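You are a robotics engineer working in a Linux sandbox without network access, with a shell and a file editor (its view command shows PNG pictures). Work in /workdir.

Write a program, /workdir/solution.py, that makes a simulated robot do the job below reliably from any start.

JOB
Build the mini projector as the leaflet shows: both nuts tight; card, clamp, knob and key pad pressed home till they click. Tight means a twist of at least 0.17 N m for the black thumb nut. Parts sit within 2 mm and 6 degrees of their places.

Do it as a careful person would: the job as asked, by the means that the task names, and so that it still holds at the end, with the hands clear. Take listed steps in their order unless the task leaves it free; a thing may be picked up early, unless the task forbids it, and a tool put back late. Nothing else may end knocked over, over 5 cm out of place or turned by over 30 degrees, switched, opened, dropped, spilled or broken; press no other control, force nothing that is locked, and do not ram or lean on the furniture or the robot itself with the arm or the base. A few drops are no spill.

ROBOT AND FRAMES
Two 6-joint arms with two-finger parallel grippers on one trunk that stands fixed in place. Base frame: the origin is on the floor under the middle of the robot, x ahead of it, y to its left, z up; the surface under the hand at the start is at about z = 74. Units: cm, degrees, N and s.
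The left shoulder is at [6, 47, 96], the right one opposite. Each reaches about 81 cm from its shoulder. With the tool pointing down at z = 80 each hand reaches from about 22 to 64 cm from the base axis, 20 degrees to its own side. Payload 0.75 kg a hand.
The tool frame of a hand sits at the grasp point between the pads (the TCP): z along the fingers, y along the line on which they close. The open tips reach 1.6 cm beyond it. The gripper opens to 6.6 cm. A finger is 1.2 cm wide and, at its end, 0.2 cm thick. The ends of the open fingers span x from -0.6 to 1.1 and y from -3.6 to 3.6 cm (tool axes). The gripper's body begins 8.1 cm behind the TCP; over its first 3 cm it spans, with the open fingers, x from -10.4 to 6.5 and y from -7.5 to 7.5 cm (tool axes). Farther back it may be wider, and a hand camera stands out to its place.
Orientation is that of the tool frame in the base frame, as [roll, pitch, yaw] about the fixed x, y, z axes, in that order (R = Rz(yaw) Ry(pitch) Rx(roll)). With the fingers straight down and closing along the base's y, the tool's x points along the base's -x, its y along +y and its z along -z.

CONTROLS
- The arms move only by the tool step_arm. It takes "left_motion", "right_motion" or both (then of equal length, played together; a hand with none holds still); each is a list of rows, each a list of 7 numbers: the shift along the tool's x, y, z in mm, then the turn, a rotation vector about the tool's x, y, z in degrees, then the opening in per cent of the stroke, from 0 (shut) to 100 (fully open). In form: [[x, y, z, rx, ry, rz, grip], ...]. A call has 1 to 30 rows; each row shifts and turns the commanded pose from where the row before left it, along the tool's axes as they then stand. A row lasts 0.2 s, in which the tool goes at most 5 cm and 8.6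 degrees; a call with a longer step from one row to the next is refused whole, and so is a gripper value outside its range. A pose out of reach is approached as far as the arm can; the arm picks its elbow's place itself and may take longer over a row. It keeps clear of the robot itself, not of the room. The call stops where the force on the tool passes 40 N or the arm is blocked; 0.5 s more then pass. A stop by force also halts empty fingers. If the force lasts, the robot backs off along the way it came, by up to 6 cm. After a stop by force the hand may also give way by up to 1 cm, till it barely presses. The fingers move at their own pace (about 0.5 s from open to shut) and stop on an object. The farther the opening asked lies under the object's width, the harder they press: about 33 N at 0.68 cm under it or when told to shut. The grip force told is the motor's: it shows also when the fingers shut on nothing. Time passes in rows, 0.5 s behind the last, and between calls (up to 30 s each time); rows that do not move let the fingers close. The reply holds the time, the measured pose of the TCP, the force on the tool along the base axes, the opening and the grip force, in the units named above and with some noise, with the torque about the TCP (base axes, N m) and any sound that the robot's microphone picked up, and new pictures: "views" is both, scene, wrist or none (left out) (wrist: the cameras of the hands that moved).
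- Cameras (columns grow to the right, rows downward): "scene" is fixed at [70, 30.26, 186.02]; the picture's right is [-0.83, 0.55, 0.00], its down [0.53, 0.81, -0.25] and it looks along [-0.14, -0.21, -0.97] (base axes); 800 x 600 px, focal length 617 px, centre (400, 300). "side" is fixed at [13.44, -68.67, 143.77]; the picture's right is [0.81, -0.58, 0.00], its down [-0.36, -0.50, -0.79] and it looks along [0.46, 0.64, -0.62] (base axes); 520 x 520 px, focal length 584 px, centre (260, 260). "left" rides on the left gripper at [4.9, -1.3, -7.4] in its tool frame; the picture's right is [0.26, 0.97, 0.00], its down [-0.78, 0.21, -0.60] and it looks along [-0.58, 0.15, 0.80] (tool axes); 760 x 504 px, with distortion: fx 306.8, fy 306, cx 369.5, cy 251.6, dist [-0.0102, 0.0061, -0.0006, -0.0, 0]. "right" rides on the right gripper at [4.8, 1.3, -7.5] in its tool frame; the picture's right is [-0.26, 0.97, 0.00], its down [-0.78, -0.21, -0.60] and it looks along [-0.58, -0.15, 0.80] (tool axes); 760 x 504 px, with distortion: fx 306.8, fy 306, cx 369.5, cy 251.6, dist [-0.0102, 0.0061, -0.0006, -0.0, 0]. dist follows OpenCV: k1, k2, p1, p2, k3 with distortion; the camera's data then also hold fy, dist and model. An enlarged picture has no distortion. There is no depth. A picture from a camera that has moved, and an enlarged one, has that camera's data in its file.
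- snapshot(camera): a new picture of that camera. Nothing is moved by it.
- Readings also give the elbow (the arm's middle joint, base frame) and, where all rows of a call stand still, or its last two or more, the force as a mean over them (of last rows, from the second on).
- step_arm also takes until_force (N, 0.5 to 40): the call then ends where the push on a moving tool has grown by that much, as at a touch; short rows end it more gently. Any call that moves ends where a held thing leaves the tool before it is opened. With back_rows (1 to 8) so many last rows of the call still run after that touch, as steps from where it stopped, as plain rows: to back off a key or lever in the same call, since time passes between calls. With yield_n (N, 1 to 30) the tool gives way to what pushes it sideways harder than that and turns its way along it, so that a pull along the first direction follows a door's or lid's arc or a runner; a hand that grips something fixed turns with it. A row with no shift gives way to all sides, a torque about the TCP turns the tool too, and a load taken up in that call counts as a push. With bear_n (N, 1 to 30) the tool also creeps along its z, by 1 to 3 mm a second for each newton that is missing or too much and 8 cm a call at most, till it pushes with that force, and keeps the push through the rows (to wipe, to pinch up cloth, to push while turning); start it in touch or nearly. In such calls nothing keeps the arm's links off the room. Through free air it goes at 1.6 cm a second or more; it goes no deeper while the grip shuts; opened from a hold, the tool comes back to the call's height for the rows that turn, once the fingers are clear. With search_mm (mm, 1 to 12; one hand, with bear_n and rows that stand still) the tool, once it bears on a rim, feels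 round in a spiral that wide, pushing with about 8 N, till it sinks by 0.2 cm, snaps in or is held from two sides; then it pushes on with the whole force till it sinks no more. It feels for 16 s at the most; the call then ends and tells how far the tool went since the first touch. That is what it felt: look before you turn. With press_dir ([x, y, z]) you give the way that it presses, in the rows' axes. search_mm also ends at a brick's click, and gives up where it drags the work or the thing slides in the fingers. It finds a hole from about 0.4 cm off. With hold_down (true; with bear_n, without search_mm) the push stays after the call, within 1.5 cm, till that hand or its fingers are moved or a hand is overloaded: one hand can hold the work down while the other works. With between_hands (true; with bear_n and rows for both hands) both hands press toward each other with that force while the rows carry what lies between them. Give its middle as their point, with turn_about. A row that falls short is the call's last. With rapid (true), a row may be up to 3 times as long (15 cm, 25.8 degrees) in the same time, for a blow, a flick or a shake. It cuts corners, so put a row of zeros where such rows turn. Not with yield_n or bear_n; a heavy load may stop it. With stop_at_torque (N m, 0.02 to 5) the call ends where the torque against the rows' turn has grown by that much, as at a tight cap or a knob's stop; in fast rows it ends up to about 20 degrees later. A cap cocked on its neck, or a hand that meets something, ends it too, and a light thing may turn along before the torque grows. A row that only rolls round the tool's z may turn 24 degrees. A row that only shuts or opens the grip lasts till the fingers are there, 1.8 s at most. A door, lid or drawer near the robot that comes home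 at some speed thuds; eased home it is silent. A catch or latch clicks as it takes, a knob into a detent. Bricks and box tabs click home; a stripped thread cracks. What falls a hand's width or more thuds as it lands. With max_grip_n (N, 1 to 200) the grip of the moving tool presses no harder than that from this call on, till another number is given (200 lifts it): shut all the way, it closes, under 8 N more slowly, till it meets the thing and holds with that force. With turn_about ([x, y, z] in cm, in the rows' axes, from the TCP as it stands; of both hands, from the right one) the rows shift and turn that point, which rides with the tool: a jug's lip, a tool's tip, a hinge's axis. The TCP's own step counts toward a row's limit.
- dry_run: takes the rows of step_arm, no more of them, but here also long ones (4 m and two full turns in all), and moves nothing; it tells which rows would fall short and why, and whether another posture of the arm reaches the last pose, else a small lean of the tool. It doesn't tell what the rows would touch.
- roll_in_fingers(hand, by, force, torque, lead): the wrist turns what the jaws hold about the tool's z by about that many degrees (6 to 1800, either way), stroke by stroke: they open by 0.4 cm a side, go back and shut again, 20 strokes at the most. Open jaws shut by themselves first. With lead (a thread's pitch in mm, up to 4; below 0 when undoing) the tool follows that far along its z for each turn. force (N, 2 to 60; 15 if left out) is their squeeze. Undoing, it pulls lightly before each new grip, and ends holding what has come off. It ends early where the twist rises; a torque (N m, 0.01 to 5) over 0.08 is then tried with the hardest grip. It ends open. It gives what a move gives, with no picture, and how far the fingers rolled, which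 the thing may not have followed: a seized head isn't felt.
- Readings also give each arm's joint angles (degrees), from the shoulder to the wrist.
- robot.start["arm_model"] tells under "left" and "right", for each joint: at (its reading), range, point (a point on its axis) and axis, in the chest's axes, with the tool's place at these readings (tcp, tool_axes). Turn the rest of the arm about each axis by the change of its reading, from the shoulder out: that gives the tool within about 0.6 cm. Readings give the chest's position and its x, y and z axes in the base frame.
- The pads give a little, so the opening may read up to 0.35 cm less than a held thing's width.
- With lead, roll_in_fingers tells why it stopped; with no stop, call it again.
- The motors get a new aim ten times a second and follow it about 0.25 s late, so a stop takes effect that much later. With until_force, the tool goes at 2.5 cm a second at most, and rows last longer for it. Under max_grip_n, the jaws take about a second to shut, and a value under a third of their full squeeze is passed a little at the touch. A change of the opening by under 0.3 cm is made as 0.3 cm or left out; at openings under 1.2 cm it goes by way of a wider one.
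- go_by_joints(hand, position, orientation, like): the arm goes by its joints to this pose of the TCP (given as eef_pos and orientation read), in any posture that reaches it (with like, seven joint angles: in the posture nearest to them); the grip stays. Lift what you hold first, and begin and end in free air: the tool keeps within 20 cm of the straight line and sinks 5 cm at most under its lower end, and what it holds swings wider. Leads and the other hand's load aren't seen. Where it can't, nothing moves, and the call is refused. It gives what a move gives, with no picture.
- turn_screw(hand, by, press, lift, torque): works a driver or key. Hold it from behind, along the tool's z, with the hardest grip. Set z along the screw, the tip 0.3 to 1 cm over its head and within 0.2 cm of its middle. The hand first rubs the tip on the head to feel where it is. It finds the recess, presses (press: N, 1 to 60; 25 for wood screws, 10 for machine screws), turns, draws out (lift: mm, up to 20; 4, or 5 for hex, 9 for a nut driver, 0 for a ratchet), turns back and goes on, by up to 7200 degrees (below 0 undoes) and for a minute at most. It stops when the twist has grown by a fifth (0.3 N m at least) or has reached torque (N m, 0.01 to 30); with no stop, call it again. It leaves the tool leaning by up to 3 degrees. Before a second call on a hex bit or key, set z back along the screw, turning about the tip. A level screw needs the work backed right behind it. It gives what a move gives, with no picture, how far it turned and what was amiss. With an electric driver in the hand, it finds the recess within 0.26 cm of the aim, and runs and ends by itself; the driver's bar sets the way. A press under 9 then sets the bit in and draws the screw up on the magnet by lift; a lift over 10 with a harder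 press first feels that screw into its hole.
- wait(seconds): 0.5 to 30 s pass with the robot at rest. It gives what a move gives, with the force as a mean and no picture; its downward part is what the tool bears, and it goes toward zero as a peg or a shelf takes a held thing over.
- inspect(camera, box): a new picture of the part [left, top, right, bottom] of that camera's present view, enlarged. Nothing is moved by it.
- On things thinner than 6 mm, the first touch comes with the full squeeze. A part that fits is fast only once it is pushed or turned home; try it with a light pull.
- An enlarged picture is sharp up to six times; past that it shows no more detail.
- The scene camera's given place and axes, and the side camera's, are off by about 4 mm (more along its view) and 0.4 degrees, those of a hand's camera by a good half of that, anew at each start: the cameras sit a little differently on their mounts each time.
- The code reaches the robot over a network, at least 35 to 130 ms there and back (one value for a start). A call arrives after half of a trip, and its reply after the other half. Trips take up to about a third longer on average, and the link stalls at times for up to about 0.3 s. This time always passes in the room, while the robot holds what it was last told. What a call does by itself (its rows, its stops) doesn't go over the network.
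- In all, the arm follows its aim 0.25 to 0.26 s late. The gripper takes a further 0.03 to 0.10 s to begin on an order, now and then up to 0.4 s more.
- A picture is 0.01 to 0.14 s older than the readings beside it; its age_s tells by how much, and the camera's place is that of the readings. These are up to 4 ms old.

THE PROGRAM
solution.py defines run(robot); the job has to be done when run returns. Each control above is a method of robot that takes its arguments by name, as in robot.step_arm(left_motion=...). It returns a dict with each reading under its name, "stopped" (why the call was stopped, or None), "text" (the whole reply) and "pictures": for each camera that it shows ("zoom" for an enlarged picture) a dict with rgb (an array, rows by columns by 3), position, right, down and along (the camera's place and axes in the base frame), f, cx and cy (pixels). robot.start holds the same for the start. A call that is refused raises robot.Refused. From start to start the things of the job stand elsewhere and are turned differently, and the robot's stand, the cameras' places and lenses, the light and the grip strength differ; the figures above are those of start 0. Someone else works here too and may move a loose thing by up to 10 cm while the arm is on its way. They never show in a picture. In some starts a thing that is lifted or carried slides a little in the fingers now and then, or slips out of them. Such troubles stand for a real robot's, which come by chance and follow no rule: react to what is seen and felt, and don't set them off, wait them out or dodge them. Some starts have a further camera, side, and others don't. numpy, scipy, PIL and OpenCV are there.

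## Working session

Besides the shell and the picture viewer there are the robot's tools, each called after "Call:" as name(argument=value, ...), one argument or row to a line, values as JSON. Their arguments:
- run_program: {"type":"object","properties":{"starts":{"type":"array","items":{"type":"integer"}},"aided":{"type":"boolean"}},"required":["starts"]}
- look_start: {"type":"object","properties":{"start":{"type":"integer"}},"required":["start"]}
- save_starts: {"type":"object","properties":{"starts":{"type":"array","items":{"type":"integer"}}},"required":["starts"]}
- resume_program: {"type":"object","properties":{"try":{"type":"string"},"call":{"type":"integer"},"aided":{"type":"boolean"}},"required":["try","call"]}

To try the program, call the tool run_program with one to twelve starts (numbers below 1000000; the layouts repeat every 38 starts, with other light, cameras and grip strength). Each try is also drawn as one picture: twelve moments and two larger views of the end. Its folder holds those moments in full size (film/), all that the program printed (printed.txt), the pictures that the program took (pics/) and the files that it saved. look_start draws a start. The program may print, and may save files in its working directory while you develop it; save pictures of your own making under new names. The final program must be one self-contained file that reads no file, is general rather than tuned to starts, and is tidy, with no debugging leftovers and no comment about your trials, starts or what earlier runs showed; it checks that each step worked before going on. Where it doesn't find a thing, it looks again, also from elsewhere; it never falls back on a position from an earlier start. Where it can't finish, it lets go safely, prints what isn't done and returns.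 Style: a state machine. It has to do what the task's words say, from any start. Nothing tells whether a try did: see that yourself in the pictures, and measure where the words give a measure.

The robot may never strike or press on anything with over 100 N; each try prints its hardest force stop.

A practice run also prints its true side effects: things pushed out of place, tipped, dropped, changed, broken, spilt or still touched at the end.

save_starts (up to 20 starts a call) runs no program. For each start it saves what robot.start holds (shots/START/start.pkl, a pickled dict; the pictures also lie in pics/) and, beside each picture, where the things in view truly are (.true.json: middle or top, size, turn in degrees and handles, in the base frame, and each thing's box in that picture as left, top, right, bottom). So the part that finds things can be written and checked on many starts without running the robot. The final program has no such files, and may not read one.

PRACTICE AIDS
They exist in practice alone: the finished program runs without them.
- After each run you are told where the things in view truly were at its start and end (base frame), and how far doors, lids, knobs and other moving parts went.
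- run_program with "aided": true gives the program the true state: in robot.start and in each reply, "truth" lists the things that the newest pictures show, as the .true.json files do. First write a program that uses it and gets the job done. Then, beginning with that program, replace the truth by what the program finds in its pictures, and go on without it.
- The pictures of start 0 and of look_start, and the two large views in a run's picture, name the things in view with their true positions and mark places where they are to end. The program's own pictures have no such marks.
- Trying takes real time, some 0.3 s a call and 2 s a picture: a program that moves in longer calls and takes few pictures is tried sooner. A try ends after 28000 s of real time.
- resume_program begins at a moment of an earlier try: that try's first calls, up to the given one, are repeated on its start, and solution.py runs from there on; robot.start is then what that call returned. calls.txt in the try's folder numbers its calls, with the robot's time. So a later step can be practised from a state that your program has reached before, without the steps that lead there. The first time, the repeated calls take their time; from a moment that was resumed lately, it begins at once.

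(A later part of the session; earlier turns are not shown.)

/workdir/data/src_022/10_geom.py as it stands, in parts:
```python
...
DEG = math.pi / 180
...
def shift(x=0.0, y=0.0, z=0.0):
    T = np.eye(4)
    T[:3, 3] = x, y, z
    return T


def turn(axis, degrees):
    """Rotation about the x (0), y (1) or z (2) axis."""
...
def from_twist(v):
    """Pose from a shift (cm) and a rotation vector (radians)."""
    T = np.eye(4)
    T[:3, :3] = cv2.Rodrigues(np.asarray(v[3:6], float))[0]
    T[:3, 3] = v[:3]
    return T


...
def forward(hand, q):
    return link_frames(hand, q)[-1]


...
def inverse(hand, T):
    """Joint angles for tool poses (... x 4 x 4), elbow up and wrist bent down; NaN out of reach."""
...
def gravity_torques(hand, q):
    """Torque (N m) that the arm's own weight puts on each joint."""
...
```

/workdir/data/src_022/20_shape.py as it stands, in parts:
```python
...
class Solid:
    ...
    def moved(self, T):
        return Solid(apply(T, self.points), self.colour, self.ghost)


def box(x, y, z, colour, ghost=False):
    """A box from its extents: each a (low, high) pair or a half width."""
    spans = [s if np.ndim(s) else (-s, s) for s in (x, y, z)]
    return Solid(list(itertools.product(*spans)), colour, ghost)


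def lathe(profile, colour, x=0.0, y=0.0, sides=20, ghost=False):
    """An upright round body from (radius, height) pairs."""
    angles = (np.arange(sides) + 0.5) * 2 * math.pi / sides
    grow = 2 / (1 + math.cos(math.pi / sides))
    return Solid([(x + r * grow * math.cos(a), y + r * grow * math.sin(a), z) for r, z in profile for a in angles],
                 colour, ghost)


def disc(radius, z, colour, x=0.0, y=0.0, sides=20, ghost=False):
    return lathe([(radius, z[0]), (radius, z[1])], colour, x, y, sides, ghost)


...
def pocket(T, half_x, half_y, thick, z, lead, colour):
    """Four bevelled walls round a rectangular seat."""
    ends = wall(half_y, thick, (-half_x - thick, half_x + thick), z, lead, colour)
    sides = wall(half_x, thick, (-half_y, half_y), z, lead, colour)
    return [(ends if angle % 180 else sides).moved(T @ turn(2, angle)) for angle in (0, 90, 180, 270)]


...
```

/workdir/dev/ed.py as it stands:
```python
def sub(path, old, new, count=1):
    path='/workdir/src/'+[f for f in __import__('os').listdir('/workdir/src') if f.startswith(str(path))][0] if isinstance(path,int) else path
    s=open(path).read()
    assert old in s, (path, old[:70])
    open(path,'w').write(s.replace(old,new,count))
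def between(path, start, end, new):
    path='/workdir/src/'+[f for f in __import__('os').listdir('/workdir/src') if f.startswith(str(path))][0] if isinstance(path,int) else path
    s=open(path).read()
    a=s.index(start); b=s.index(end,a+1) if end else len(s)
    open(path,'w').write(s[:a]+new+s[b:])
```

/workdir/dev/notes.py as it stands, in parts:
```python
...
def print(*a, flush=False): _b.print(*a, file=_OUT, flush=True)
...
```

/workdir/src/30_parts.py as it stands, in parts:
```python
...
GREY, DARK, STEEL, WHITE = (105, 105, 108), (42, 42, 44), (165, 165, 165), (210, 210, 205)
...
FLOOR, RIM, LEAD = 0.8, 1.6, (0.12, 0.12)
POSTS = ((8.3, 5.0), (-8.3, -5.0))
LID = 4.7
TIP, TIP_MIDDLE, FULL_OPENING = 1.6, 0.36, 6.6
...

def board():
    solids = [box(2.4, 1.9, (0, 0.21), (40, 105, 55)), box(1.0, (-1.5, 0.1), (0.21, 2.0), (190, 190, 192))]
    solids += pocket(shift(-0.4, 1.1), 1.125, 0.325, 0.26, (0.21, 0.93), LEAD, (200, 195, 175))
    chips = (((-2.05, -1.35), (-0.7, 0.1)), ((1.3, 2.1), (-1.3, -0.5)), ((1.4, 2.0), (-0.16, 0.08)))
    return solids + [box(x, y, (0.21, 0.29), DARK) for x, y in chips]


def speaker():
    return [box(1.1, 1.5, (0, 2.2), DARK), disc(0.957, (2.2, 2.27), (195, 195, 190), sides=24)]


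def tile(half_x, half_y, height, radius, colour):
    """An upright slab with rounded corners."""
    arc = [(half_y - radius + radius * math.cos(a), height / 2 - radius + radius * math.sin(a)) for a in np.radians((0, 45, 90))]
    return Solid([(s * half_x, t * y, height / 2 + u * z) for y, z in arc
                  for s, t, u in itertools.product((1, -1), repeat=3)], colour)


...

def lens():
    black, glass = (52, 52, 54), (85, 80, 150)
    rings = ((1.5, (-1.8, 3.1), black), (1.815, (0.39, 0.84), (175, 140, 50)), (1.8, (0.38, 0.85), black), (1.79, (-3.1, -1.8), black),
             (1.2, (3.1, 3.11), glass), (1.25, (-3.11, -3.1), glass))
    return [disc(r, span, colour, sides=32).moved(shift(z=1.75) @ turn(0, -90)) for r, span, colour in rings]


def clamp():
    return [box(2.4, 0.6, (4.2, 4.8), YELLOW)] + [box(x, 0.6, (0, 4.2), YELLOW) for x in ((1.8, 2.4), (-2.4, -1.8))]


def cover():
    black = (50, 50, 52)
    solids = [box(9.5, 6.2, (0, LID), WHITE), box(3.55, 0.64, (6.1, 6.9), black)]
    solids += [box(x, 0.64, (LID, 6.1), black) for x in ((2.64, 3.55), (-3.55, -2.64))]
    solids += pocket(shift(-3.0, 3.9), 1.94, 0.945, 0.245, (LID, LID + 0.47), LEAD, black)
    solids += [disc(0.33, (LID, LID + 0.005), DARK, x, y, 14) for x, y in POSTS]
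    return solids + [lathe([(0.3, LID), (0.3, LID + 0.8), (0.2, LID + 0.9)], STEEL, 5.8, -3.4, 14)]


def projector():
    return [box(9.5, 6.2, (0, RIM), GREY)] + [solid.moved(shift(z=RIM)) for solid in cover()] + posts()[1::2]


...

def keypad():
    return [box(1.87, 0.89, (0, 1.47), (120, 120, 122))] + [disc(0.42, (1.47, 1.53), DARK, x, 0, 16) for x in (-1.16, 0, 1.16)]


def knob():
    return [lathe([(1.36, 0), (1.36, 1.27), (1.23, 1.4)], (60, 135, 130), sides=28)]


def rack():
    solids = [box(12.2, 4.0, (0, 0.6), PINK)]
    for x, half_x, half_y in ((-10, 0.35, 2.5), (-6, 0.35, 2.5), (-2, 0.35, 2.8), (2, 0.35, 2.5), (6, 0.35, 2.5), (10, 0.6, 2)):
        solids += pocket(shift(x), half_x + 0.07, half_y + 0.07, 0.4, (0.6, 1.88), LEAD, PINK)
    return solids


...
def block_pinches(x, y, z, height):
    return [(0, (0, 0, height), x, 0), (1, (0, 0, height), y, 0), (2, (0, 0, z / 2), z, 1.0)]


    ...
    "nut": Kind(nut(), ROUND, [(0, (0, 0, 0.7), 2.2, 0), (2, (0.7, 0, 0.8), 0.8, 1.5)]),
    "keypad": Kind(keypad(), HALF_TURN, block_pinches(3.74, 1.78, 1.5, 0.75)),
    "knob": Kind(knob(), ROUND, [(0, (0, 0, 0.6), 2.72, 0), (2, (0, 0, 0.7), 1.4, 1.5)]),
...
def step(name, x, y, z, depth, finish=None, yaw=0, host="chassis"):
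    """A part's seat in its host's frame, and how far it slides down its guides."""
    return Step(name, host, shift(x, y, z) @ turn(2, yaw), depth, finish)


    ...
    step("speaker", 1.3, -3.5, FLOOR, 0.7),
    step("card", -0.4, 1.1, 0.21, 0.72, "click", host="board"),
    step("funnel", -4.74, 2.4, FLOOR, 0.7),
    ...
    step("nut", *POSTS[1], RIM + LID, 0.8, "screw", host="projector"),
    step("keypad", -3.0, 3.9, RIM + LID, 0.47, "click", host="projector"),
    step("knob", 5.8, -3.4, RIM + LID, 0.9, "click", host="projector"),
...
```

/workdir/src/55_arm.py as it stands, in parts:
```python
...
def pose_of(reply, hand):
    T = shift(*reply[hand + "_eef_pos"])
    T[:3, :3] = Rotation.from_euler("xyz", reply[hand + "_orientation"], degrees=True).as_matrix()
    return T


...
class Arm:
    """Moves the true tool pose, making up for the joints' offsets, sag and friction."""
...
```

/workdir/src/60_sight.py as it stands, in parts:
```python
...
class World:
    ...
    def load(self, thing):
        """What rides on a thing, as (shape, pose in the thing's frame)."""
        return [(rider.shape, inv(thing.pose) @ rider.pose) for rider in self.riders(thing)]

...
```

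```bash
cd /workdir; export OMP_NUM_THREADS=1 OPENBLAS_NUM_THREADS=1; python3 dev/rep.py 023; for s in 0 2 3 5 7 8 9 14; do echo == $s; grep -B3 "not where it was" runs/023_start$s/log.txt | grep -E "TRUTH|APPROACH|not where" | cut -c1-160; done; ls runs/023_start8 | grep -v "^o[0-9]" | tr '\n' ' '; cat runs/023_start8/printed.txt | tail -20
```

```text
023_start0 SURVEY | keypad <<grasp: the keypad has moved>> | keypad <<approach: the keypad is not where it was>> | nut | chassi | board in v.51/.51 | speake in v.58/.61 | card in snap p-0.17C v.39/.40 | funnel in v.56/.55 | lamp in v.59/.59 | orange in v.49/.50 | white  in v.69/.61 | white  R R R in v.72/.73 | blue p R in p0.31 v.40/.43 | fan in v.53/.55 | mirror in v.50/.51 | lens in v.42/.47 | clamp* | clamp in snap p-0.10C v.54/.55 | cover* | cover in v.65/.69 <<dev stop>> 

023_start2 SURVEY | funnel | fan | nut | chassi | board in v.49/.49 | speake in v.42/.44 | card in snap p-0.14C v.40/.40 | funnel R R in v.62/.63 | lamp in v.56/.56 | orange in v.43/.47 | white  in v.66/.67 | white  in v.62/.66 | blue p R R R in v.40/.43 | fan in v.42/.34 | mirror in v.45/.46 | lens in v.36/.40 | clamp* | clamp in snap p-0.09C v.50/.57 | cover* | cover R R in v.68/.68 <<dev stop>> 

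023_start3 SURVEY | clamp | chassi | board in v.51/.51 | speake in v.58/.63 | card R R R in snap p0.16C v.45/.49 | funnel in v.50/.51 | lamp in v.54/.52 | orange R in v.53/.54 | white  in v.65/.63 | white  R in v.66/.60 | blue p in v.42/.43 | fan in v.45/.45 | mirror in v.52/.52 | lens in p0.31 v.08/.46 <<verify: the lens does not sit right>> | lens in v.30/.40 <<verify: the lens does not sit right>> | lens in v.13/.43 <<verify: the lens does not sit right>> | lens in p0.07 v.46/.47 | clamp* | clamp in p-0.01 PUSH {c449 (left hand): the force on the tool passed its limit at 42 N (the } v.51/.55 | cover in v.67/.69 <<dev stop>> 

023_start5 SURVEY | lens <<grasp: the lens has moved>> | lens <<approach: the lens is not where it was>> | lens | chassi | board in v.51/.51 | speake R in v.47/.54 v.55/.63 v.37/.42 | card R R snap R p0.84C v.03/.25 v0.00/.50 <<verify: the card does not sit right>> | card <<approach: the card is not where it was>> SURVEY SWEEP | card <<approach: the card is not where it was>> SURVEY SWEEP <<sweep: cannot find the card>> SURVEY SWEEP <<sweep: cannot find the card>> <<dev stop>> 

023_start7 SURVEY | lamp | chassi | board* | board {c84 (left hand): the held thing left the tool} <<carry: the left arm stopped in row 1 (left hand): the held thing left the tool; the commanded pose is now the >> SURVEY | board in v.56/.58 | speake <<grasp: the speaker has moved>> | speake <<approach: the speaker is not where it was>> | speake in p-0.10 v.52/.46 | card in snap p-0.17C v.33/.30 | funnel R in p-0.07 v.55/.52 | lamp R in v.53/.60 v.65/.63 | orange R in v.56/.60 | white  in v.80/.80 | white  R R R R R R R R <<insert: the white plate does not enter its seat>> | white  in v.68/.74 | blue p in v.46/.46 | fan in p0.14 v.40/.42 | mirror R R R in v.55/.55 | lens in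 p0.28 v.18/.40 <<verify: the lens does not sit right>> | lens in p0.33 v.06/.08 v.05/.08 v.06/.07 v.05/.09 <<verify: the lens does not sit right>> SURVEY SWEEP <<sweep: cannot find the lens>> <<dev stop>> 

023_start8 SURVEY | board | knob | chassi | board in v.55/.55 | speake in v.57/.56 | card in snap p-0.18C v.56/.43 | funnel in v.63/.63 | lamp in v.57/.57 | orange in p0.07 v.51/.55 | white  in v.69/.57 | white  in v.76/.78 | blue p in v.54/.58 | fan in v.29/.45 <<verify: the fan does not sit right>> | fan R R R R R R R R <<insert: the fan does not enter its seat>> | fan R R R R R R R R <<insert: the fan does not enter its seat>> | fan in v.34/.44 v.38/.31 | mirror in v.59/.59 | lens in p-0.15 v.09/.40 <<verify: the lens does not sit right>> | lens in p0.10 v.45/.48 | clamp* {c509 (right hand): the force on the tool passed its limit at 43 N (the} <<grasp: the right arm stopped in row 3 (right hand): the force on the tool passed its limit at 43 N (the readin>> | clamp* {c519 (right hand): the force on the tool passed its limit at 43 N (the} <<grasp: the right arm stopped in row 3 (right hand): the force on the tool passed its limit at 43 N (the readin>> | clamp* {c529 (right hand): the force on the tool passed its limit at 41 N (the} <<grasp: the right arm stopped in row 3 (right hand): the force on the tool passed its limit at 41 N (the readin>> <<dev stop>> 

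023_start9 SURVEY | lens | fan <<grasp: the fingers do not get down to the fan>> | fan <<grasp: the fingers do not get down to the fan>> | fan | lens | keypad <<grasp: the fingers do not get down to the keypad>> | keypad | knob | chassi | board in v.52/.52 | speake in v.57/.49 | card in snap p-0.12C v.30/.23 | funnel in v.55/.56 | lamp in v.65/.66 | orange R R R in v.55/.57 | white  in v.66/.54 | white  R in v.70/.71 | blue p in p0.01 v.40/.42 | fan* | fan in v.43/.47 | mirror in v.53/.53 | lens in p-0.00 v.14/.38 <<verify: the lens does not sit right>> | lens in v.13/.40 <<verify: the lens does not sit right>> | lens in p0.27 v.08/.15 v.05/.09 v.04/.08 v.04/.11 <<verify: the lens does not sit right>> SURVEY SWEEP <<sweep: cannot find the lens>> <<dev stop>> 

023_start14 SURVEY | clamp | chassi | board R in v.55/.55 | speake R in v.45/.56 v.62/.56 | card <<approach: the card is not where it was>> SURVEY SWEEP <<sweep: cannot find the card>> SURVEY SWEEP <<choose: no way to take the card>> <<choose: no way to take the card>> <<choose: no way to take the card>> <<choose: no way to take the card>> <<choose: no way to take the card>> <<dev stop>> 

== 0
APPROACH t=46 cpu=12 c35
approach: the keypad is not where it was
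== 2
== 3
== 5
APPROACH t=43 cpu=13 c35
approach: the lens is not where it was
APPROACH t=265 cpu=20 c170
approach: the card is not where it was
APPROACH t=349 cpu=29 c244
approach: the card is not where it was
== 7
APPROACH t=185 cpu=16 c118
approach: the speaker is not where it was
== 8
== 9
== 14
APPROACH t=169 cpu=16 c114
approach: the card is not where it was
calls.txt film film.png log.pkl log.txt pics printed.txt s107.pkl s126.pkl s147.pkl s167.pkl s186.pkl s20.pkl s209.pkl s219.pkl s230.pkl s250.pkl s269.pkl s27.pkl s291.pkl s343.pkl s345.pkl s390.pkl s392.pkl s400.pkl s42.pkl s421.pkl s440.pkl s467.pkl s488.pkl s50.pkl s503.pkl s512.pkl s52.pkl s522.pkl s68.pkl s87.pkl solution.py views.pkl 
```

```bash
cd /workdir/dev; cat > /tmp/e1.py <<'EOF'
from ed import *
sub(30,"LID = 4.7","LID = 4.53")
between(30,"def board():","def tile(",'''def board():
    solids = [box(2.4, 1.9, (0, 0.19), (40, 105, 55)), box(1.0, (-1.5, 0.1), (0.19, 1.97), (190, 190, 192))]
    solids += pocket(shift(-0.4, 1.1), 1.125, 0.325, 0.26, (0.19, 0.905), LEAD, (200, 195, 175))
    chips = (((-2.05, -1.35), (-0.7, 0.1)), ((1.3, 2.1), (-1.3, -0.5)), ((1.4, 2.0), (-0.16, 0.08)))
    return solids + [box(x, y, (0.19, 0.27), DARK) for x, y in chips]


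def speaker():
    return [box(1.1, 1.5, (0, 2.11), DARK), disc(0.965, (2.11, 2.2), (195, 195, 190), sides=24)]


''')
between(30,"def lens():","def clamp():",'''def lens():
    black, glass = (62, 62, 64), (85, 80, 150)
    rings = ((1.465, (-1.81, 3.1), black, False), (1.79, (0.37, 0.81), (175, 140, 50), False), (1.775, (0.36, 0.82), black, False),
             (1.76, (-3.1, -1.81), black, False), (1.2, (3.1, 3.11), glass, True), (1.25, (-3.11, -3.1), glass, True))
    return [disc(r, span, colour, sides=32, ghost=ghost).moved(shift(z=1.75) @ turn(0, -90)) for r, span, colour, ghost in rings]


''')
between(30,"def cover():","def projector():",'''def cover():
    black = (50, 50, 52)
    solids = [box(9.5, 6.2, (0, LID), WHITE), box(3.52, 0.64, (6.1, 6.9), black)]
    solids += [box(x, 0.64, (LID, 6.1), black) for x in ((2.64, 3.52), (-3.52, -2.64))]
    solids += pocket(shift(-3.0, 3.9), 1.94, 0.945, 0.245, (LID, LID + 0.5), LEAD, black)
    solids += [disc(0.33, (LID, LID + 0.005), DARK, x, y, 14) for x, y in POSTS]
    return solids + [lathe([(0.3, LID), (0.3, LID + 0.8), (0.2, LID + 0.9)], STEEL, 5.8, -3.4, 14)]


''')
between(30,"def keypad():","def rack():",'''def keypad():
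    return [box(1.9, 0.91, (0, 1.45), (120, 120, 122))] + [disc(0.415, (1.45, 1.57), DARK, x, 0, 16) for x in (-1.2, 0, 1.2)]


def knob():
    return [lathe([(1.36, 0), (1.36, 1.32), (1.23, 1.45)], (60, 135, 130), sides=28)]


''')
sub(30,"block_pinches(3.74, 1.78, 1.5, 0.75)","block_pinches(3.8, 1.82, 1.45, 0.75)")
sub(30,'step("card", -0.4, 1.1, 0.21, 0.72','step("card", -0.4, 1.1, 0.19, 0.72')
sub(30,'step("keypad", -3.0, 3.9, RIM + LID, 0.47','step("keypad", -3.0, 3.9, RIM + LID, 0.5')
EOF
python3 /tmp/e1.py; cat m5.py | head -80; grep -n "lens" /workdir/runs/023_start{0,2,3,8,9}/log.txt | grep VERIFY
```

```text
from m4 import *
B={}
def lens_(P):
    black, glass = (62, 62, 64), (85, 80, 150); g=lambda k:P[k]
    rings=((g('r'),(g('f1'),g('end')),black,False),(g('rr')+.015,(g('r0')+g('lip'),g('r1')-g('lip')),(175,140,50),False),(g('rr'),(g('r0'),g('r1')),black,False),(g('fr'),(g('f0'),g('f1')),black,False),(1.2,(g('end'),g('end')+.01),glass,True),(1.25,(g('f0')-.01,g('f0')),glass,True))
    return [disc(r, span, colour, sides=32,ghost=gh).moved(shift(z=1.75) @ turn(0, -90)) for r, span, colour,gh in rings]
B['lens']=lens_,dict(r=1.5,f0=-3.1,f1=-1.8,end=3.1,rr=1.78,r0=.38,r1=.85,fr=1.77,lip=.01),('lip',)
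def cover_(P):
    g=lambda k:P[k]; black = (50, 50, 52); L=g('lid')
    s=[box(g('x'),g('y'),(g('z0'),L),WHITE),box(g('hx'),g('hy'),(g('h0'),g('h1')),black)]+[box(x,g('hy'),(L,g('h0')),black) for x in ((g('hi'),g('hx')),(-g('hx'),-g('hi')))]
    s+=pocket(shift(g('px'),g('py')),g('pa'),g('pb'),g('pt'),(L,L+g('ph')),LEAD,black)+[disc(g('hole'),(L,L+.005),DARK,x,y,14) for x,y in POSTS]
    return s+[lathe([(0.3,L),(0.3,L+g('kh')-.1),(0.2,L+g('kh'))],STEEL,g('kx'),g('ky'),14)]
B['cover']=cover_,dict(lid=4.55,x=9.5,y=6.2,z0=0,hx=3.55,hy=.64,h0=6.1,h1=6.9,hi=2.64,px=-3,py=3.9,pa=1.94,pb=.945,pt=.245,ph=.47,hole=.33,kh=.9,kx=5.8,ky=-3.4),('z0','x','y','h1','hole','pa','pb','h0','hi')
def keypad_(P):
    g=lambda k:P[k]; return [box(g('x'),g('y'),(0,g('h')),(120,120,122))]+[disc(g('r'),(g('h'),g('h')+g('d')),DARK,x,0,16) for x in (-g('p'),0,g('p'))]
B['keypad']=keypad_,dict(x=1.87,y=.89,h=1.47,r=.42,d=.06,p=1.16),()
def knob_(P):
    g=lambda k:P[k]; return [lathe([(g('r'),0),(g('r'),g('h')-g('c')),(g('r')-g('c'),g('h'))],(60,135,130),sides=28)]
B['knob']=knob_,dict(r=1.36,h=1.4,c=.13),()
def fan_(P):
    g=lambda k:P[k]; return [tile(g('x'),g('y'),g('h'),g('r'),(52,52,52))]
B['fan']=fan_,dict(x=.6,y=2.,h=4.,r=.3),()
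def clamp_(P):
    g=lambda k:P[k]; return [box(g('x'),g('y'),(g('b'),g('h')),YELLOW)]+[box(x,g('y'),(0,g('b')),YELLOW) for x in ((g('i'),g('x')),(-g('x'),-g('i')))]
B['clamp']=clamp_,dict(x=2.4,y=.6,b=4.2,h=4.8,i=1.8),()
def sp_(P):
    g=lambda k:P[k]; return [box(g('x'),g('y'),(0,g('h')),DARK),disc(g('r'),(g('h'),g('h')+g('d')),(195,195,190),sides=24)]
B['speaker']=sp_,dict(x=1.1,y=1.5,h=2.2,r=.957,d=.07),()
def card_(P):
    g=lambda k:P[k]; return [box(g('x'),g('t'),(0,g('h')),(175,42,42)),box(g('cx'),g('t')+.03,(g('c0'),g('c1')),(140,135,140)),box(g('gx'),g('t')+.005,(0.02,g('g1')),(140,105,40))]
B['card']=card_,dict(x=1.1,t=.3,h=2.6,cx=.73,c0=1.05,c1=2.15,gx=.93,g1=.5),()
def board_(P):
    g=lambda k:P[k]; t=g('t')
    s=[box(g('x'),g('y'),(0,t),(40,105,55)),box(g('bx'),(g('b0'),g('b1')),(t,g('bh')),(190,190,192))]+pocket(shift(g('sx'),g('sy')),g('sa'),g('sb'),g('st'),(t,g('sh')),LEAD,(200,195,175))
    chips = (((-2.05, -1.35), (-0.7, 0.1)), ((1.3, 2.1), (-1.3, -0.5)), ((1.4, 2.0), (-0.16, 0.08)))
    return s+[box(x,y,(t,t+.08),DARK) for x,y in chips]
B['board']=board_,dict(x=2.4,y=1.9,t=.21,bx=1.,b0=-1.5,b1=.1,bh=2.,sx=-.4,sy=1.1,sa=1.125,sb=.325,st=.26,sh=.93),()
ims=[]
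for n in sys.argv[1:]:
    b,P,fx=B[n]; obs=gather(n); obs=[o for o in obs if o['cls']!='h'][:40]+[o for o in obs if o['cls']=='h'][:14]; print(n,collections.Counter(o['cls'] for o in obs))
    P=ba(b,P,obs,reaches=(6,5,4,4,3),fixed=fx,sig=.15,verbose=False); print(', '.join('%s=%.3f'%kv for kv in P.items()))
    print(bias(n,Shape(b(P)),obs),flush=True); ims+=show(b,P,obs)
save(ims,4)
/workdir/runs/023_start0/log.txt:428:   VERIFY #134 lens snug 0.42 loose 0.47 [0.4 0.7 -2.2] [3.1 -6.1 0.1]
/workdir/runs/023_start2/log.txt:449:   VERIFY #142 lens snug 0.36 loose 0.40 [0.4 0.2 -2.0] [8.5 -1.3 -0.5]
/workdir/runs/023_start3/log.txt:415:   VERIFY #134 lens snug 0.08 loose 0.46 [-0.9 4.7 5.0] [-9.1 4.1 -0.2]
/workdir/runs/023_start3/log.txt:444:   VERIFY #144 lens snug 0.30 loose 0.40 [1.5 -2.1 -4.4] [-3.2 -1.1 0.5]
/workdir/runs/023_start3/log.txt:481:   VERIFY #157 lens snug 0.13 loose 0.43 [0.0 1.6 -1.0] [-11.5 -4.9 0.2]
/workdir/runs/023_start3/log.txt:513:   VERIFY #167 lens snug 0.46 loose 0.47 [-0.3 -0.7 -1.4] [1.2 -4.8 1.0]
/workdir/runs/023_start8/log.txt:584:   VERIFY #186 lens snug 0.09 loose 0.40 [1.0 -0.7 5.1] [9.3 13.6 0.3]
/workdir/runs/023_start8/log.txt:617:   VERIFY #196 lens snug 0.45 loose 0.48 [2.5 -0.1 -2.9] [-1.6 -0.9 -0.4]
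/workdir/runs/023_start9/log.txt:510:   VERIFY #151 lens snug 0.14 loose 0.38 [-1.4 0.2 0.2] [-8.6 -7.6 -2.3]
/workdir/runs/023_start9/log.txt:539:   VERIFY #161 lens snug 0.13 loose 0.40 [-1.6 3.2 4.2] [-11.7 1.6 -0.9]
/workdir/runs/023_start9/log.txt:572:   VERIFY #171 lens snug 0.08 loose 0.15 [-1.4 -2.9 -8.8] [-6.5 -7.1 4.1]
/workdir/runs/023_start9/log.txt:575:   VERIFY #173 lens snug 0.05 loose 0.09 [-3.8 -1.9 0.6] [0.4 -0.6 3.3]
/workdir/runs/023_start9/log.txt:577:   VERIFY #175 lens snug 0.04 loose 0.08 [0.6 2.0 0.9] [-0.8 0.6 -3.8]
/workdir/runs/023_start9/log.txt:579:   VERIFY #177 lens snug 0.04 loose 0.11 [-0.7 1.1 -4.4] [-7.3 -5.2 -3.9]Traceback (most recent call last):
  File "/tmp/e1.py", line 1, in <module>
    from ed import *
ModuleNotFoundError: No module named 'ed'
```

```bash
cd /workdir/dev; export OMP_NUM_THREADS=1 OPENBLAS_NUM_THREADS=1; PYTHONPATH=. python3 /tmp/e1.py; grep -n "PUSH_HOME" -B16 -A18 ../runs/023_start3/log.txt | cut -c1-420; grep -n "do not get down" -B8 ../runs/023_start9/log.txt | cut -c1-250
```

```text
540-CARRY t=630 cpu=33 c425
541-   see #173 clamp 0.52 d=[0.3 -0.2 -0.6] [-0.4 -0.6 0.1] err [-3 1 -2]
542-   see #174 chassis 0.52 d=[-0.6 0.5 -0.3] [0.1 0.2 0.0] err [-3 2 0]
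543-INSERT t=636 cpu=34 c427
544-   servo [-0.6 0.9 2.0]
545-   see #175 clamp 0.46 d=[0.0 0.2 0.3] [0.1 -0.3 0.3] err [-2 1 -1]
546-   see #176 chassis 0.48 d=[0.1 0.2 0.1] [-0.1 -0.0 0.1] err [-3 2 1]
547-   servo [-0.3 0.7 0.0] [1.3 -0.3 0.5] [-0.1 1.0 -2.2]
548-   DOWN h 0.61 of 0.90 xy[-0.3 1.3] F[0 2 6] 
549-   servo [-0.3 1.0 -8.7]
550-PRESS t=643 cpu=34 c433
551-   press 10 h 0.60 F[-4 5 15] 
552-   press 15 h 0.00 F[4 -5 12] 
553-   press 20 h -0.01 F[4 -4 16] 
554-   press 0 h -0.01 F[5 -7 20] 
555-RELEASE t=647 cpu=34 c437
556:PUSH_HOME t=649 cpu=34 c439
557-   TRUTH c440 yellow lens clamp [48.6 19.8 76.4] -> [28.2 7.0 77.3] tilt 0 yaw -167.0
558-   see #177 chassis 0.47 d=[-0.3 0.1 0.3] [0.0 0.1 0.0] err [-3 2 1]
559-   see #178 clamp 0.54 d=[0.6 -0.8 0.9] [0.9 0.2 0.1] err [-2 1 0]
560-   servo [0.3 -1.9 0.4] [0.6 -1.2 0.7] [-0.9 0.2 -1.9]
561-   press 14 h -0.05 F[3 -3 19] 
562-   press 20 h -0.12 F[4 -2 26] 
563-   press 25 h -0.12 F[4 -3 34] 
564-   press 29 h -0.12 F[4 -4 37] 
565-   TEXT c449 stopped in row 2 (left hand): the force on the tool passed its limit at 42 N (the readings are from after the stop); the commanded pose is now the measured one
566-   press 33 h 0.04 F[-0 -1 3] 
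567-VERIFY t=665 cpu=34 c451
568-   see #179 chassis 0.51 d=[0.5 -0.1 -0.1] [-0.1 0.0 -0.0] err [-2 1 1]
569-   VERIFY #180 clamp snug 0.51 loose 0.55 [2.2 1.6 7.9] [0.7 4.2 -0.1]
570-CHOOSE t=665 cpu=34 c452
571-   plan cover right w1.3 lean25->(34,6)25
572-APPROACH t=676 cpu=35 c455
573-   see #181 cover 0.64 d=[-1.9 0.5 -4.0] [0.6 0.4 0.3] err [-2 4 -4]
574-GRASP t=686 cpu=35 c458
38-   see #8 rack 0.55 d=[0.0 -0.6 1.0] [0.0 -0.3 -0.3] 
39-CHOOSE t=58 cpu=13 c35
40-   plan fan left w4.0 lean37->(36,-12)37
41-APPROACH t=58 cpu=13 c35
42-   see #9 fan 0.79 d=[-2.1 -2.5 -1.3] [-0.1 0.2 -0.4] err [-5 2 -1]
43-GRASP t=62 cpu=13 c37
44-   servo [-0.2 1.3 -2.7]
45-   see #10 fan 0.81 d=[0.8 0.1 -0.6] [0.2 0.1 0.1] err [-3 4 -1]
46:grasp: the fingers do not get down to the fan
--
48-RECOVER t=67 cpu=14 c41
49-CHOOSE t=70 cpu=14 c44
50-   plan fan left w4.0 lean37->(36,-12)37
51-APPROACH t=72 cpu=14 c45
52-   see #11 fan 0.58 d=[-0.2 -0.3 -0.1] [0.1 -0.2 0.1] err [-4 4 -0]
53-GRASP t=80 cpu=14 c48
54-   servo [-0.1 -0.7 0.2]
55-   see #12 fan 0.54 d=[0.2 -0.2 -0.1] [0.4 -0.9 0.4] err [-4 4 -0]
56:grasp: the fingers do not get down to the fan
--
90-CHOOSE t=159 cpu=15 c91
91-   plan keypad left w1.8 lean0->(32,28)0
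92-APPROACH t=165 cpu=15 c92
93-   TRUTH c95 projector lens [29.0 -2.4 75.8] -> [31.5 -24.9 75.8] tilt 0 yaw -31.0
94-   see #19 keypad 0.50 d=[-1.3 -0.0 4.0] [0.0 -0.0 -0.2] 
95-GRASP t=173 cpu=15 c95
96-   servo [-1.1 -2.9 3.7]
97-   see #20 keypad 0.52 d=[-0.3 1.0 2.3] [-0.3 -0.2 -0.2] 
98:grasp: the fingers do not get down to the keypad
```

```bash
cd /workdir/dev; export OMP_NUM_THREADS=1 OPENBLAS_NUM_THREADS=1; python3 - <<'EOF'
import pickle
for s in (0,2,3):
    V=pickle.load(open('../data/v/023_%d.pkl'%s,'rb'))
    for v in V:
        if v['name'] in('clamp','lens') :
            t=[x for x in v['truth'] if 'clamp' in x['name'] or 'projector lens' in x['name'] or 'chassis' in x['name']]
            last=(v['n'],v['name'],[(x['name'][-7:],x['centre'],x.get('size'),x.get('tilt'),x.get('yaw')) for x in t])
    print(s,last)
print(V[-1]['truth'][0])
EOF
grep -n "do not get down" -A1 ../runs/023_start9/log.txt | cut -c1-250; grep -n "press\|DOWN" ../runs/023_start0/log.txt | tail -8;  grep -n "press\|DOWN" ../runs/023_start2/log.txt | tail -9
```

```text
0 (145, 'clamp', [('chassis', [38.0, 8.0, 77.5], [19.0, 12.4, 7.1], 0, -151.0), ('or lens', [30.6, 9.2, 77.4], [3.5, 6.2, 3.5], 0, -152.0), ('s clamp', [31.9, 6.9, 77.2], [4.8, 1.2, 4.8], 0, -150.0)])
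2 (153, 'clamp', [('chassis', [33.5, 10.3, 77.5], [19.0, 12.4, 7.1], 0, -90.0), ('or lens', [28.8, 4.5, 77.4], [3.5, 6.2, 3.5], 0, -90.0), ('s clamp', [31.4, 4.5, 77.2], [4.8, 1.2, 4.8], 0, -91.0)])
3 (180, 'clamp', [('chassis', [34.4, 6.3, 77.5], [19.0, 12.4, 7.1], 0, -167.0), ('or lens', [27.6, 9.5, 77.4], [3.5, 6.2, 3.5], 0, -164.0), ('s clamp', [28.2, 6.9, 77.3], [4.8, 1.2, 4.8], 0, -167.0)])
{'name': 'projector chassis', 'centre': [34.4, 6.3, 77.5], 'size': [19.0, 12.4, 7.1], 'yaw': -167.0, 'tilt': 0, 'foot_top_z': [74.0, 81.1]}
46:grasp: the fingers do not get down to the fan
47-   servo [-0.5 -0.9 -1.9] [1.4 -2.8 5.3]
--
56:grasp: the fingers do not get down to the fan
57-   servo [0.8 -0.6 0.9] [2.4 -2.6 6.0]
--
98:grasp: the fingers do not get down to the keypad
99-   servo [1.0 -2.0 1.2] [0.8 -3.7 4.1]
441:SET_DOWN t=536 cpu=29 c351
463:   DOWN h 0.41 of 0.90 xy[-0.2 0.3] F[0 1 -0] 
466:   press 10 h 0.02 F[-1 1 6] 
467:   press 15 h 0.01 F[0 -2 17] 
468:   press 20 h -0.01 F[1 -2 22] 
470:   press 0 h -0.10 F[2 -6 26] CLICK
489:SET_DOWN t=613 cpu=31 c396
511:   DOWN h 0.67 of 1.20 xy[0.5 0.1] F[1 1 -1] 
484:   DOWN h 0.43 of 0.90 xy[-0.1 -0.3] F[-0 0 0] 
487:   press 10 h 0.06 F[-1 -2 6] 
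488:   press 15 h 0.05 F[2 3 15] 
489:   press 20 h 0.06 F[3 4 21] 
491:   press 0 h -0.09 F[4 9 27] CLICK
510:SET_DOWN t=667 cpu=30 c421
532:   DOWN h 1.22 of 1.20 xy[-0.7 -1.2] F[0 -1 3] RIM
536:   DOWN h 1.17 of 1.20 xy[-0.4 -0.3] F[-1 -5 8] RIM
540:   DOWN h 0.74 of 1.20 xy[1.1 1.0] F[1 -2 0] 
```

```bash
cd /workdir/dev; export OMP_NUM_THREADS=1 OPENBLAS_NUM_THREADS=1; cat lib.py; cat > lag.py <<'EOF'
from lib import *
import pickle,sys
def track(path):
    L=pickle.load(open(path,'rb')); aim={}; out=[]; prev={}
    for c,name,k,r in L:
        hand=k.get('hand') or ('left' if 'left_motion' in k else 'right' if 'right_motion' in k else None)
        if hand is None: continue
        if name=='go_by_joints':
            T=shift(*k['position']); T[:3,:3]=Rotation.from_euler('xyz',k['orientation'],degrees=True).as_matrix(); aim[hand]=T; n=0
        elif name=='step_arm' and aim.get(hand) is not None:
            rows=np.array(k[hand+'_motion']); n=len(rows)
            for row in rows: aim[hand]=aim[hand]@from_twist(np.r_[row[:3]/10,row[3:6]*DEG])
        else: aim[hand]=None
        if r['stopped']: aim[hand]=None
        read=inverse(hand,pose_of(r,hand))
        if aim.get(hand) is not None:
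            q=inverse(hand,aim[hand]); sag=Arm.SAG*gravity_torques(hand,read)
            p=prev.get(hand,(q,read,0))
            out.append(dict(c=c,hand=hand,n=n,q=q,read=read,lag=q-read-sag,dq=q-p[0],dr=read-p[1],dt=r['clock']-p[2],opts={a:b for a,b in k.items() if 'motion' not in a},F=r[hand+'_contact_force'],g=gravity_torques(hand,read)))
            prev[hand]=(q,read,r['clock'])
    return out
if __name__=='__main__':
    np.set_printoptions(precision=2,suppress=True,linewidth=200,floatmode='fixed',sign=' ')
    a,b=int(sys.argv[2]),int(sys.argv[3])
    for o in track('../runs/%s/log.pkl'%sys.argv[1]):
        if a<=o['c']<=b: print(o['c'],o['hand'][0],'n%2d dt%.1f'%(o['n'],o['dt']),'dq',o['dq'][:5],'dr',o['dr'][:5],'lag',o['lag'],*o['opts'])
EOF
python3 lag.py 023_start9 35 52; python3 lag.py 023_start9 92 100
```

```text
import glob as _g
for _f in sorted(_g.glob('/workdir/src/[0-9]*.py')):
    exec(compile(open(_f).read(),_f,'exec'),globals())
36 l n14 dt3.7 dq [  7.05  12.78   1.69 -26.52 -47.30] dr [  7.06  13.16   1.45 -26.30 -47.18] lag [ 0.37  0.89  0.10  0.06  0.48 -0.32]
38 l n 8 dt2.3 dq [ -1.88  12.55 -16.31   3.93   2.20] dr [ -1.75  12.56 -16.31   4.12   2.26] lag [ 0.24  1.01  0.11 -0.13  0.45  0.12]
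40 l n 3 dt1.3 dq [ 0.15  0.93  0.52 -0.75 -1.11] dr [ 0.08  0.62  0.97 -1.12 -1.42] lag [ 0.31  1.32 -0.35  0.24  0.75 -0.07]
41 l n 5 dt1.6 dq [ 0.17  1.65 -0.10 -0.98 -1.29] dr [ 0.14  2.17 -0.32 -0.54 -0.48] lag [ 0.34  0.80 -0.14 -0.20 -0.07  0.46] until_force
42 l n 2 dt0.9 dq [ 0.00  0.00  0.00  0.00  0.00] dr [ 0.01  0.05 -0.10  0.03  0.05] lag [ 0.33  0.76 -0.04 -0.22 -0.12  0.49]
43 l n 2 dt1.2 dq [ 0.00  0.00  0.00  0.00  0.00] dr [ 0.12  0.14 -0.10 -0.98 -0.08] lag [ 0.21  0.61  0.06  0.76 -0.05 -0.70] max_grip_n
44 l n 5 dt1.6 dq [ 0.02 -8.10 -0.70  3.36  6.64] dr [-0.05 -6.40 -0.72  4.83  6.70] lag [ 0.29 -1.10  0.10 -0.71 -0.09  0.64]
45 l n 1 dt1.1 dq [-0.05 -0.00 -0.17  0.88  0.30] dr [ 0.02 -0.18 -0.19  0.11  0.25] lag [ 0.21 -0.93  0.13  0.05 -0.04 -0.31]
46 l n30 dt6.8 dq [ 1.90 -8.23 18.16 -7.70 -7.96] dr [ 1.81 -8.28 17.65 -7.30 -8.24] lag [ 0.30 -1.01  0.58 -0.40  0.12  0.42]
47 l n 5 dt1.6 dq [ 0.13 -0.60  1.24 -0.54 -0.52] dr [ 0.02 -0.71  1.24 -0.76 -0.43] lag [ 0.42 -0.91  0.57 -0.16  0.02 -0.31]
49 l n 8 dt2.3 dq [ -2.10  13.83 -16.13   4.03   2.22] dr [ -1.92  11.91 -15.40   3.21   1.84] lag [ 0.23  1.13 -0.14  0.66  0.41 -0.33]
51 l n 3 dt1.3 dq [ 0.35  1.02 -0.18 -0.89 -0.42] dr [ 0.29  0.84  0.35 -0.68 -0.91] lag [ 0.30  1.31 -0.67  0.45  0.89 -0.45]
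52 l n 5 dt1.6 dq [ 0.11  1.62 -0.31 -0.85 -1.08] dr [ 0.05  1.99 -0.37  0.03 -0.41] lag [ 0.36  0.94 -0.63 -0.43  0.21  0.50] until_force
92 r n26 dt5.9 dq [-113.27  -30.20   -9.74    0.94   37.68] dr [-113.34  -30.55   -9.67    1.10   37.99] lag [-0.03 -0.38 -0.44  0.07  0.00  0.55]
93 l n30 dt41.8 dq [124.14  44.53 -16.33  -0.03 -28.42] dr [123.80  43.98 -15.51  -0.08 -27.97] lag [ 0.09  0.94 -0.79 -0.02  0.12 -0.21]
94 l n 4 dt1.3 dq [ 6.14  2.15 -0.80 -0.00 -1.33] dr [ 6.07  2.21 -0.87  0.01 -1.66] lag [ 0.17  0.90 -0.73 -0.03  0.46 -0.24]
96 l n 6 dt1.9 dq [-0.17  7.04  2.55  0.33 -8.98] dr [-0.31  7.02  1.67  0.19 -8.91] lag [ 0.30  0.97  0.09  0.11  0.39 -0.37]
98 l n 3 dt1.3 dq [ 0.52  0.73 -0.11 -0.23 -0.49] dr [ 0.50  0.63  0.18 -0.07 -0.45] lag [ 0.32  1.07 -0.21 -0.05  0.34 -0.10]
99 l n 4 dt1.4 dq [ 0.13  1.55 -0.18 -0.09 -1.28] dr [-0.02  2.07 -0.33 -0.10 -0.82] lag [ 0.47  0.56 -0.08 -0.03 -0.14  0.10] until_force
100 l n 2 dt0.9 dq [ 0.00  0.00  0.00  0.00  0.00] dr [ 0.03 -0.00  0.01 -0.09 -0.08] lag [ 0.44  0.57 -0.09  0.06 -0.06  0.00]
```

```bash
cd /workdir/dev; export OMP_NUM_THREADS=1 OPENBLAS_NUM_THREADS=1; cat > lag2.py <<'EOF'
from lag import *
np.set_printoptions(precision=2,suppress=True,linewidth=220,floatmode='fixed',sign=' ')
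import glob
A=[]
for d in sorted(glob.glob('../runs/023_start*')):
    O=track(d+'/log.pkl')
    for i,o in enumerate(O):
        if 'until_force' in o['opts'] and i>2:
            s=''
            p=O[i-1]; pp=O[i-2]
            T=forward(o['hand'],o['read'])
            print(d[-7:],o['c'],o['hand'][0],'q',np.round(o['read']).astype(int),'before',p['lag'][1:5],'after',o['lag'][1:5],'dr',o['dr'][1:5], 'tcp',np.round(T[:3,3]).astype(int)) if d.endswith(('t9','t0')) else 0
EOF
python3 lag2.py
```

```text
_start0 47 l q [ 61  40  91  15  46  97] before [ 0.72 -0.29  0.31 -0.06] after [ 0.92 -0.21  0.30  0.22] dr [ 0.82  0.02  0.27 -1.26] tcp [ 26   3  76]
_start0 62 l q [ 45  47  73  -1  59 -45] before [ 0.72  0.59 -0.08  0.05] after [ 0.63  0.67 -0.04 -0.41] dr [ 5.77  1.72 -0.12 -7.00] tcp [ 43  10  77]
_start0 79 l q [27 56 57 -1 67 53] before [ 0.97  0.58  0.05 -0.28] after [ 1.25  0.04  0.17  0.16] dr [ 1.01  1.05 -0.04 -2.20] tcp [ 56  22  77]
_start0 98 l q [  -3   54   59   -1   66 -116] before [ 1.19 -0.15 -0.13  0.38] after [ 1.17 -0.30 -0.22  0.36] dr [ 1.28  0.56 -0.00 -1.62] tcp [ 61  50  77]
_start0 117 l q [  40   15  134    0   29   43] before [ 0.34  0.58  0.06 -0.23] after [ 0.43  0.47  0.07  0.09] dr [ 2.14  0.29 -0.03 -2.71] tcp [ 29  28  78]
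_start0 138 l q [ 11  21 119  -1  39  96] before [ 0.45  0.35  0.23 -0.30] after [ 0.68  0.27 -0.17  0.11] dr [ 2.12  0.26  0.48 -2.92] tcp [ 41  40  79]
_start0 159 l q [  2  18 124  -1  37  37] before [ 0.63 -0.04  0.09  0.06] after [ 0.65  0.04 -0.13  0.01] dr [ 2.39  0.04  0.31 -2.47] tcp [ 39  46  79]
_start0 179 l q [ 12  38  86  -1  57 -80] before [ 0.95 -0.40  0.16  0.03] after [ 1.03 -0.57 -0.22  0.19] dr [ 1.56  0.07  0.45 -1.69] tcp [ 53  38  79]
_start0 198 l q [  2  36  90   0  54 -90] before [ 0.92 -0.12  0.03  0.05] after [ 1.21 -0.21  0.01  0.16] dr [ 1.22  0.32  0.11 -1.83] tcp [ 53  46  80]
_start0 217 l q [ 16  39  84  -1  57 -76] before [ 1.01  0.16 -0.20  0.26] after [ 0.93  0.52 -0.21 -0.24] dr [ 1.53  0.05 -0.07 -1.36] tcp [ 53  34  80]
_start0 251 l q [ -3  36  90   0  54 -96] before [ 1.28 -0.46 -0.38  0.06] after [ 1.12 -0.37 -0.38 -0.36] dr [ 1.88 -0.10 -0.06 -1.29] tcp [ 53  50  79]
_start0 278 l q [  9  53  62  10  41 -25] before [ 1.37  0.06  0.20 -0.08] after [ 1.50 -0.24  0.04  0.10] dr [ 1.07  0.18  0.37 -1.20] tcp [ 68  35  79]
_start0 298 l q [  7  36  89  -1  55 -84] before [ 1.29  0.01 -0.09 -0.15] after [ 1.30  0.07 -0.01 -0.31] dr [ 1.54  0.28 -0.02 -1.73] tcp [ 53  42  79]
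_start0 326 r q [ 52  47  76   1  69  19] before [ 0.69  0.56  0.26 -0.02] after [ 0.81  0.46  0.15 -0.01] dr [ 2.43  0.41  0.26 -2.83] tcp [ 35 -10  77]
_start0 346 r q [  20   52   81   30   83 -146] before [ 0.88 -0.27  0.19 -0.36] after [ 0.83 -0.30  0.26 -0.39] dr [ 1.43 -0.28  0.03 -0.86] tcp [ 40 -24  75]
_start0 365 l q [68 52 58 -1 69  6] before [ 0.42  1.93  0.28 -0.80] after [ 0.63  1.43  0.20 -0.61] dr [ 0.85  1.13 -0.00 -1.88] tcp [28 -5 79]
_start0 391 r q [ 20  51  61   6  45 -22] before [ 0.84  0.66 -0.07  0.06] after [ 0.78  0.74  0.20 -0.20] dr [ 1.00  0.39 -0.05 -1.14] tcp [ 65 -24  81]
_start0 407 r q [ 38  44  74 -31  69 -72] before [ 0.77  0.67 -0.03 -0.21] after [ 0.83  0.71  0.12 -0.25] dr [ 1.00  0.36 -0.41 -1.26] tcp [ 52 -23  82]
_start9 41 l q [ 44  57  59 -22  30  35] before [ 1.32 -0.35  0.24  0.75] after [ 0.80 -0.14 -0.20 -0.07] dr [ 2.17 -0.32 -0.54 -0.48] tcp [ 57   3  78]
_start9 52 l q [  44   57   61  -24   28 -142] before [ 1.31 -0.67  0.45  0.89] after [ 0.94 -0.63 -0.43  0.21] dr [ 1.99 -0.37  0.03 -0.41] tcp [ 56   3  78]
_start9 63 l q [ 44  57  58 -23  29  37] before [ 0.96 -0.06  0.56  0.45] after [ 1.03 -0.14  0.41  0.56] dr [ 1.43 -0.04 -0.68 -1.25] tcp [ 57   3  79]
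_start9 82 r q [ 63  44  80  -2  57 -55] before [ 0.94  0.31 -0.10  0.16] after [ 0.78  0.35  0.02  0.09] dr [ 2.92  0.38 -0.05 -3.09] tcp [29 -3 77]
_start9 99 l q [ 58  38  95   1  47 -48] before [ 1.07 -0.21 -0.05  0.34] after [ 0.56 -0.08 -0.03 -0.14] dr [ 2.07 -0.33 -0.10 -0.82] tcp [ 30   8  76]
_start9 108 l q [ 57  37  95   1  46  42] before [ 0.83  0.24  0.07  0.37] after [ 0.53  0.21  0.08  0.29] dr [ 1.81  0.19  0.08 -1.51] tcp [ 31   8  76]
_start9 123 l q [  51   50   69    1   59  102] before [ 0.95  0.23  0.14  0.24] after [ 0.77  0.41  0.16  0.12] dr [ 1.43  0.07  0.07 -1.30] tcp [ 40   5  76]
_start9 138 l q [ 37  45  76   1  56  34] before [ 0.75  0.26  0.19  0.42] after [ 0.89  0.35 -0.11  0.16] dr [ 5.62  1.67  0.39 -7.24] tcp [ 47  16  77]
_start9 156 l q [  18   29  110    1   39   59] before [ 0.68  0.15  0.12  0.52] after [ 0.47  0.31  0.23  0.20] dr [ 2.22  0.29 -0.01 -2.07] tcp [ 44  35  77]
_start9 175 l q [  45   24  121    1   34   73] before [ 0.44  0.53  0.03  0.01] after [ 0.54  0.53 -0.12 -0.03] dr [ 2.05  0.21  0.06 -2.26] tcp [ 31  22  77]
_start9 194 l q [  23   15  135    3   28 -131] before [ 0.61  0.36 -0.34 -0.27] after [ 0.46  0.29 -0.83  0.27] dr [ 2.57  0.25  0.50 -3.10] tcp [ 33  35  78]
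_start9 215 l q [ 15  54  60  28  53 -72] before [ 0.49  0.73 -0.64 -0.13] after [ 0.76  0.59 -0.29  0.08] dr [ 1.39  0.14  0.13 -1.66] tcp [ 63  25  79]
_start9 235 l q [ 29  27 108   2  43 -34] before [ 0.58  0.30 -0.34  0.20] after [ 0.51  0.42 -0.47  0.18] dr [ 2.10  0.14  0.04 -2.25] tcp [ 41  27  79]
_start9 254 l q [ 10  36  89   3  53 -82] before [ 0.38  0.09 -0.68  0.34] after [ 0.47 -0.06 -0.58  0.27] dr [ 1.55  0.06 -0.17 -1.48] tcp [ 53  38  79]
_start9 288 l q [  1  35  91   2  52 -91] before [ 0.40  0.68 -0.33  0.15] after [ 0.31  0.81 -0.44  0.01] dr [ 1.60  0.26  0.04 -1.77] tcp [ 53  46  79]
_start9 307 l q [ 15  38  86   2  55 -77] before [ 0.28  0.66 -0.31 -0.19] after [ 0.54  0.65 -0.57 -0.09] dr [ 1.31  0.04  0.17 -1.69] tcp [ 53  34  80]
_start9 331 l q [ -4  36  90   1  53 -95] before [ 0.38  0.30 -0.66  0.27] after [ 0.29  0.58 -0.52  0.12] dr [ 1.67 -0.07 -0.23 -1.63] tcp [ 53  50  79]
_start9 355 r q [ 50  37  91  -2  53 -41] before [ 0.84  0.43  0.09 -0.10] after [ 0.82  0.40  0.06 -0.16] dr [ 1.58  0.38 -0.05 -1.83] tcp [ 36 -12  78]
_start9 373 l q [ 71  49  66 -12  59  75] before [ 0.54  1.43 -0.10 -0.32] after [ 0.68  0.95 -0.29 -0.16] dr [ 1.17  0.96 -0.06 -1.89] tcp [28 -5 78]
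_start9 392 l q [  6  36  89   1  54 -86] before [ 0.23  0.88 -0.50 -0.02] after [ 0.17  0.91 -0.45  0.11] dr [ 1.52  0.53  0.03 -2.14] tcp [ 53  42  79]
_start9 413 r q [ 45  32 106  -6  55 -13] before [ 0.91 -0.17 -0.02 -0.17] after [ 0.75 -0.14  0.01  0.00] dr [ 3.58 -0.03 -0.23 -3.53] tcp [ 33 -22  77]
_start9 440 l q [ 56  26 114   3  25 -11] before [ 0.45  0.92 -0.68 -0.08] after [ 0.55  0.71 -0.61 -0.03] dr [ 4.80  0.86  0.21 -5.59] tcp [ 29  11  78]
_start9 461 l q [ 51  29 106  20  38 -26] before [ 0.43  0.92 -0.56 -0.26] after [ 0.54  0.98 -0.14 -0.47] dr [ 3.53  0.61  1.12 -3.84] tcp [ 30  10  79]
```

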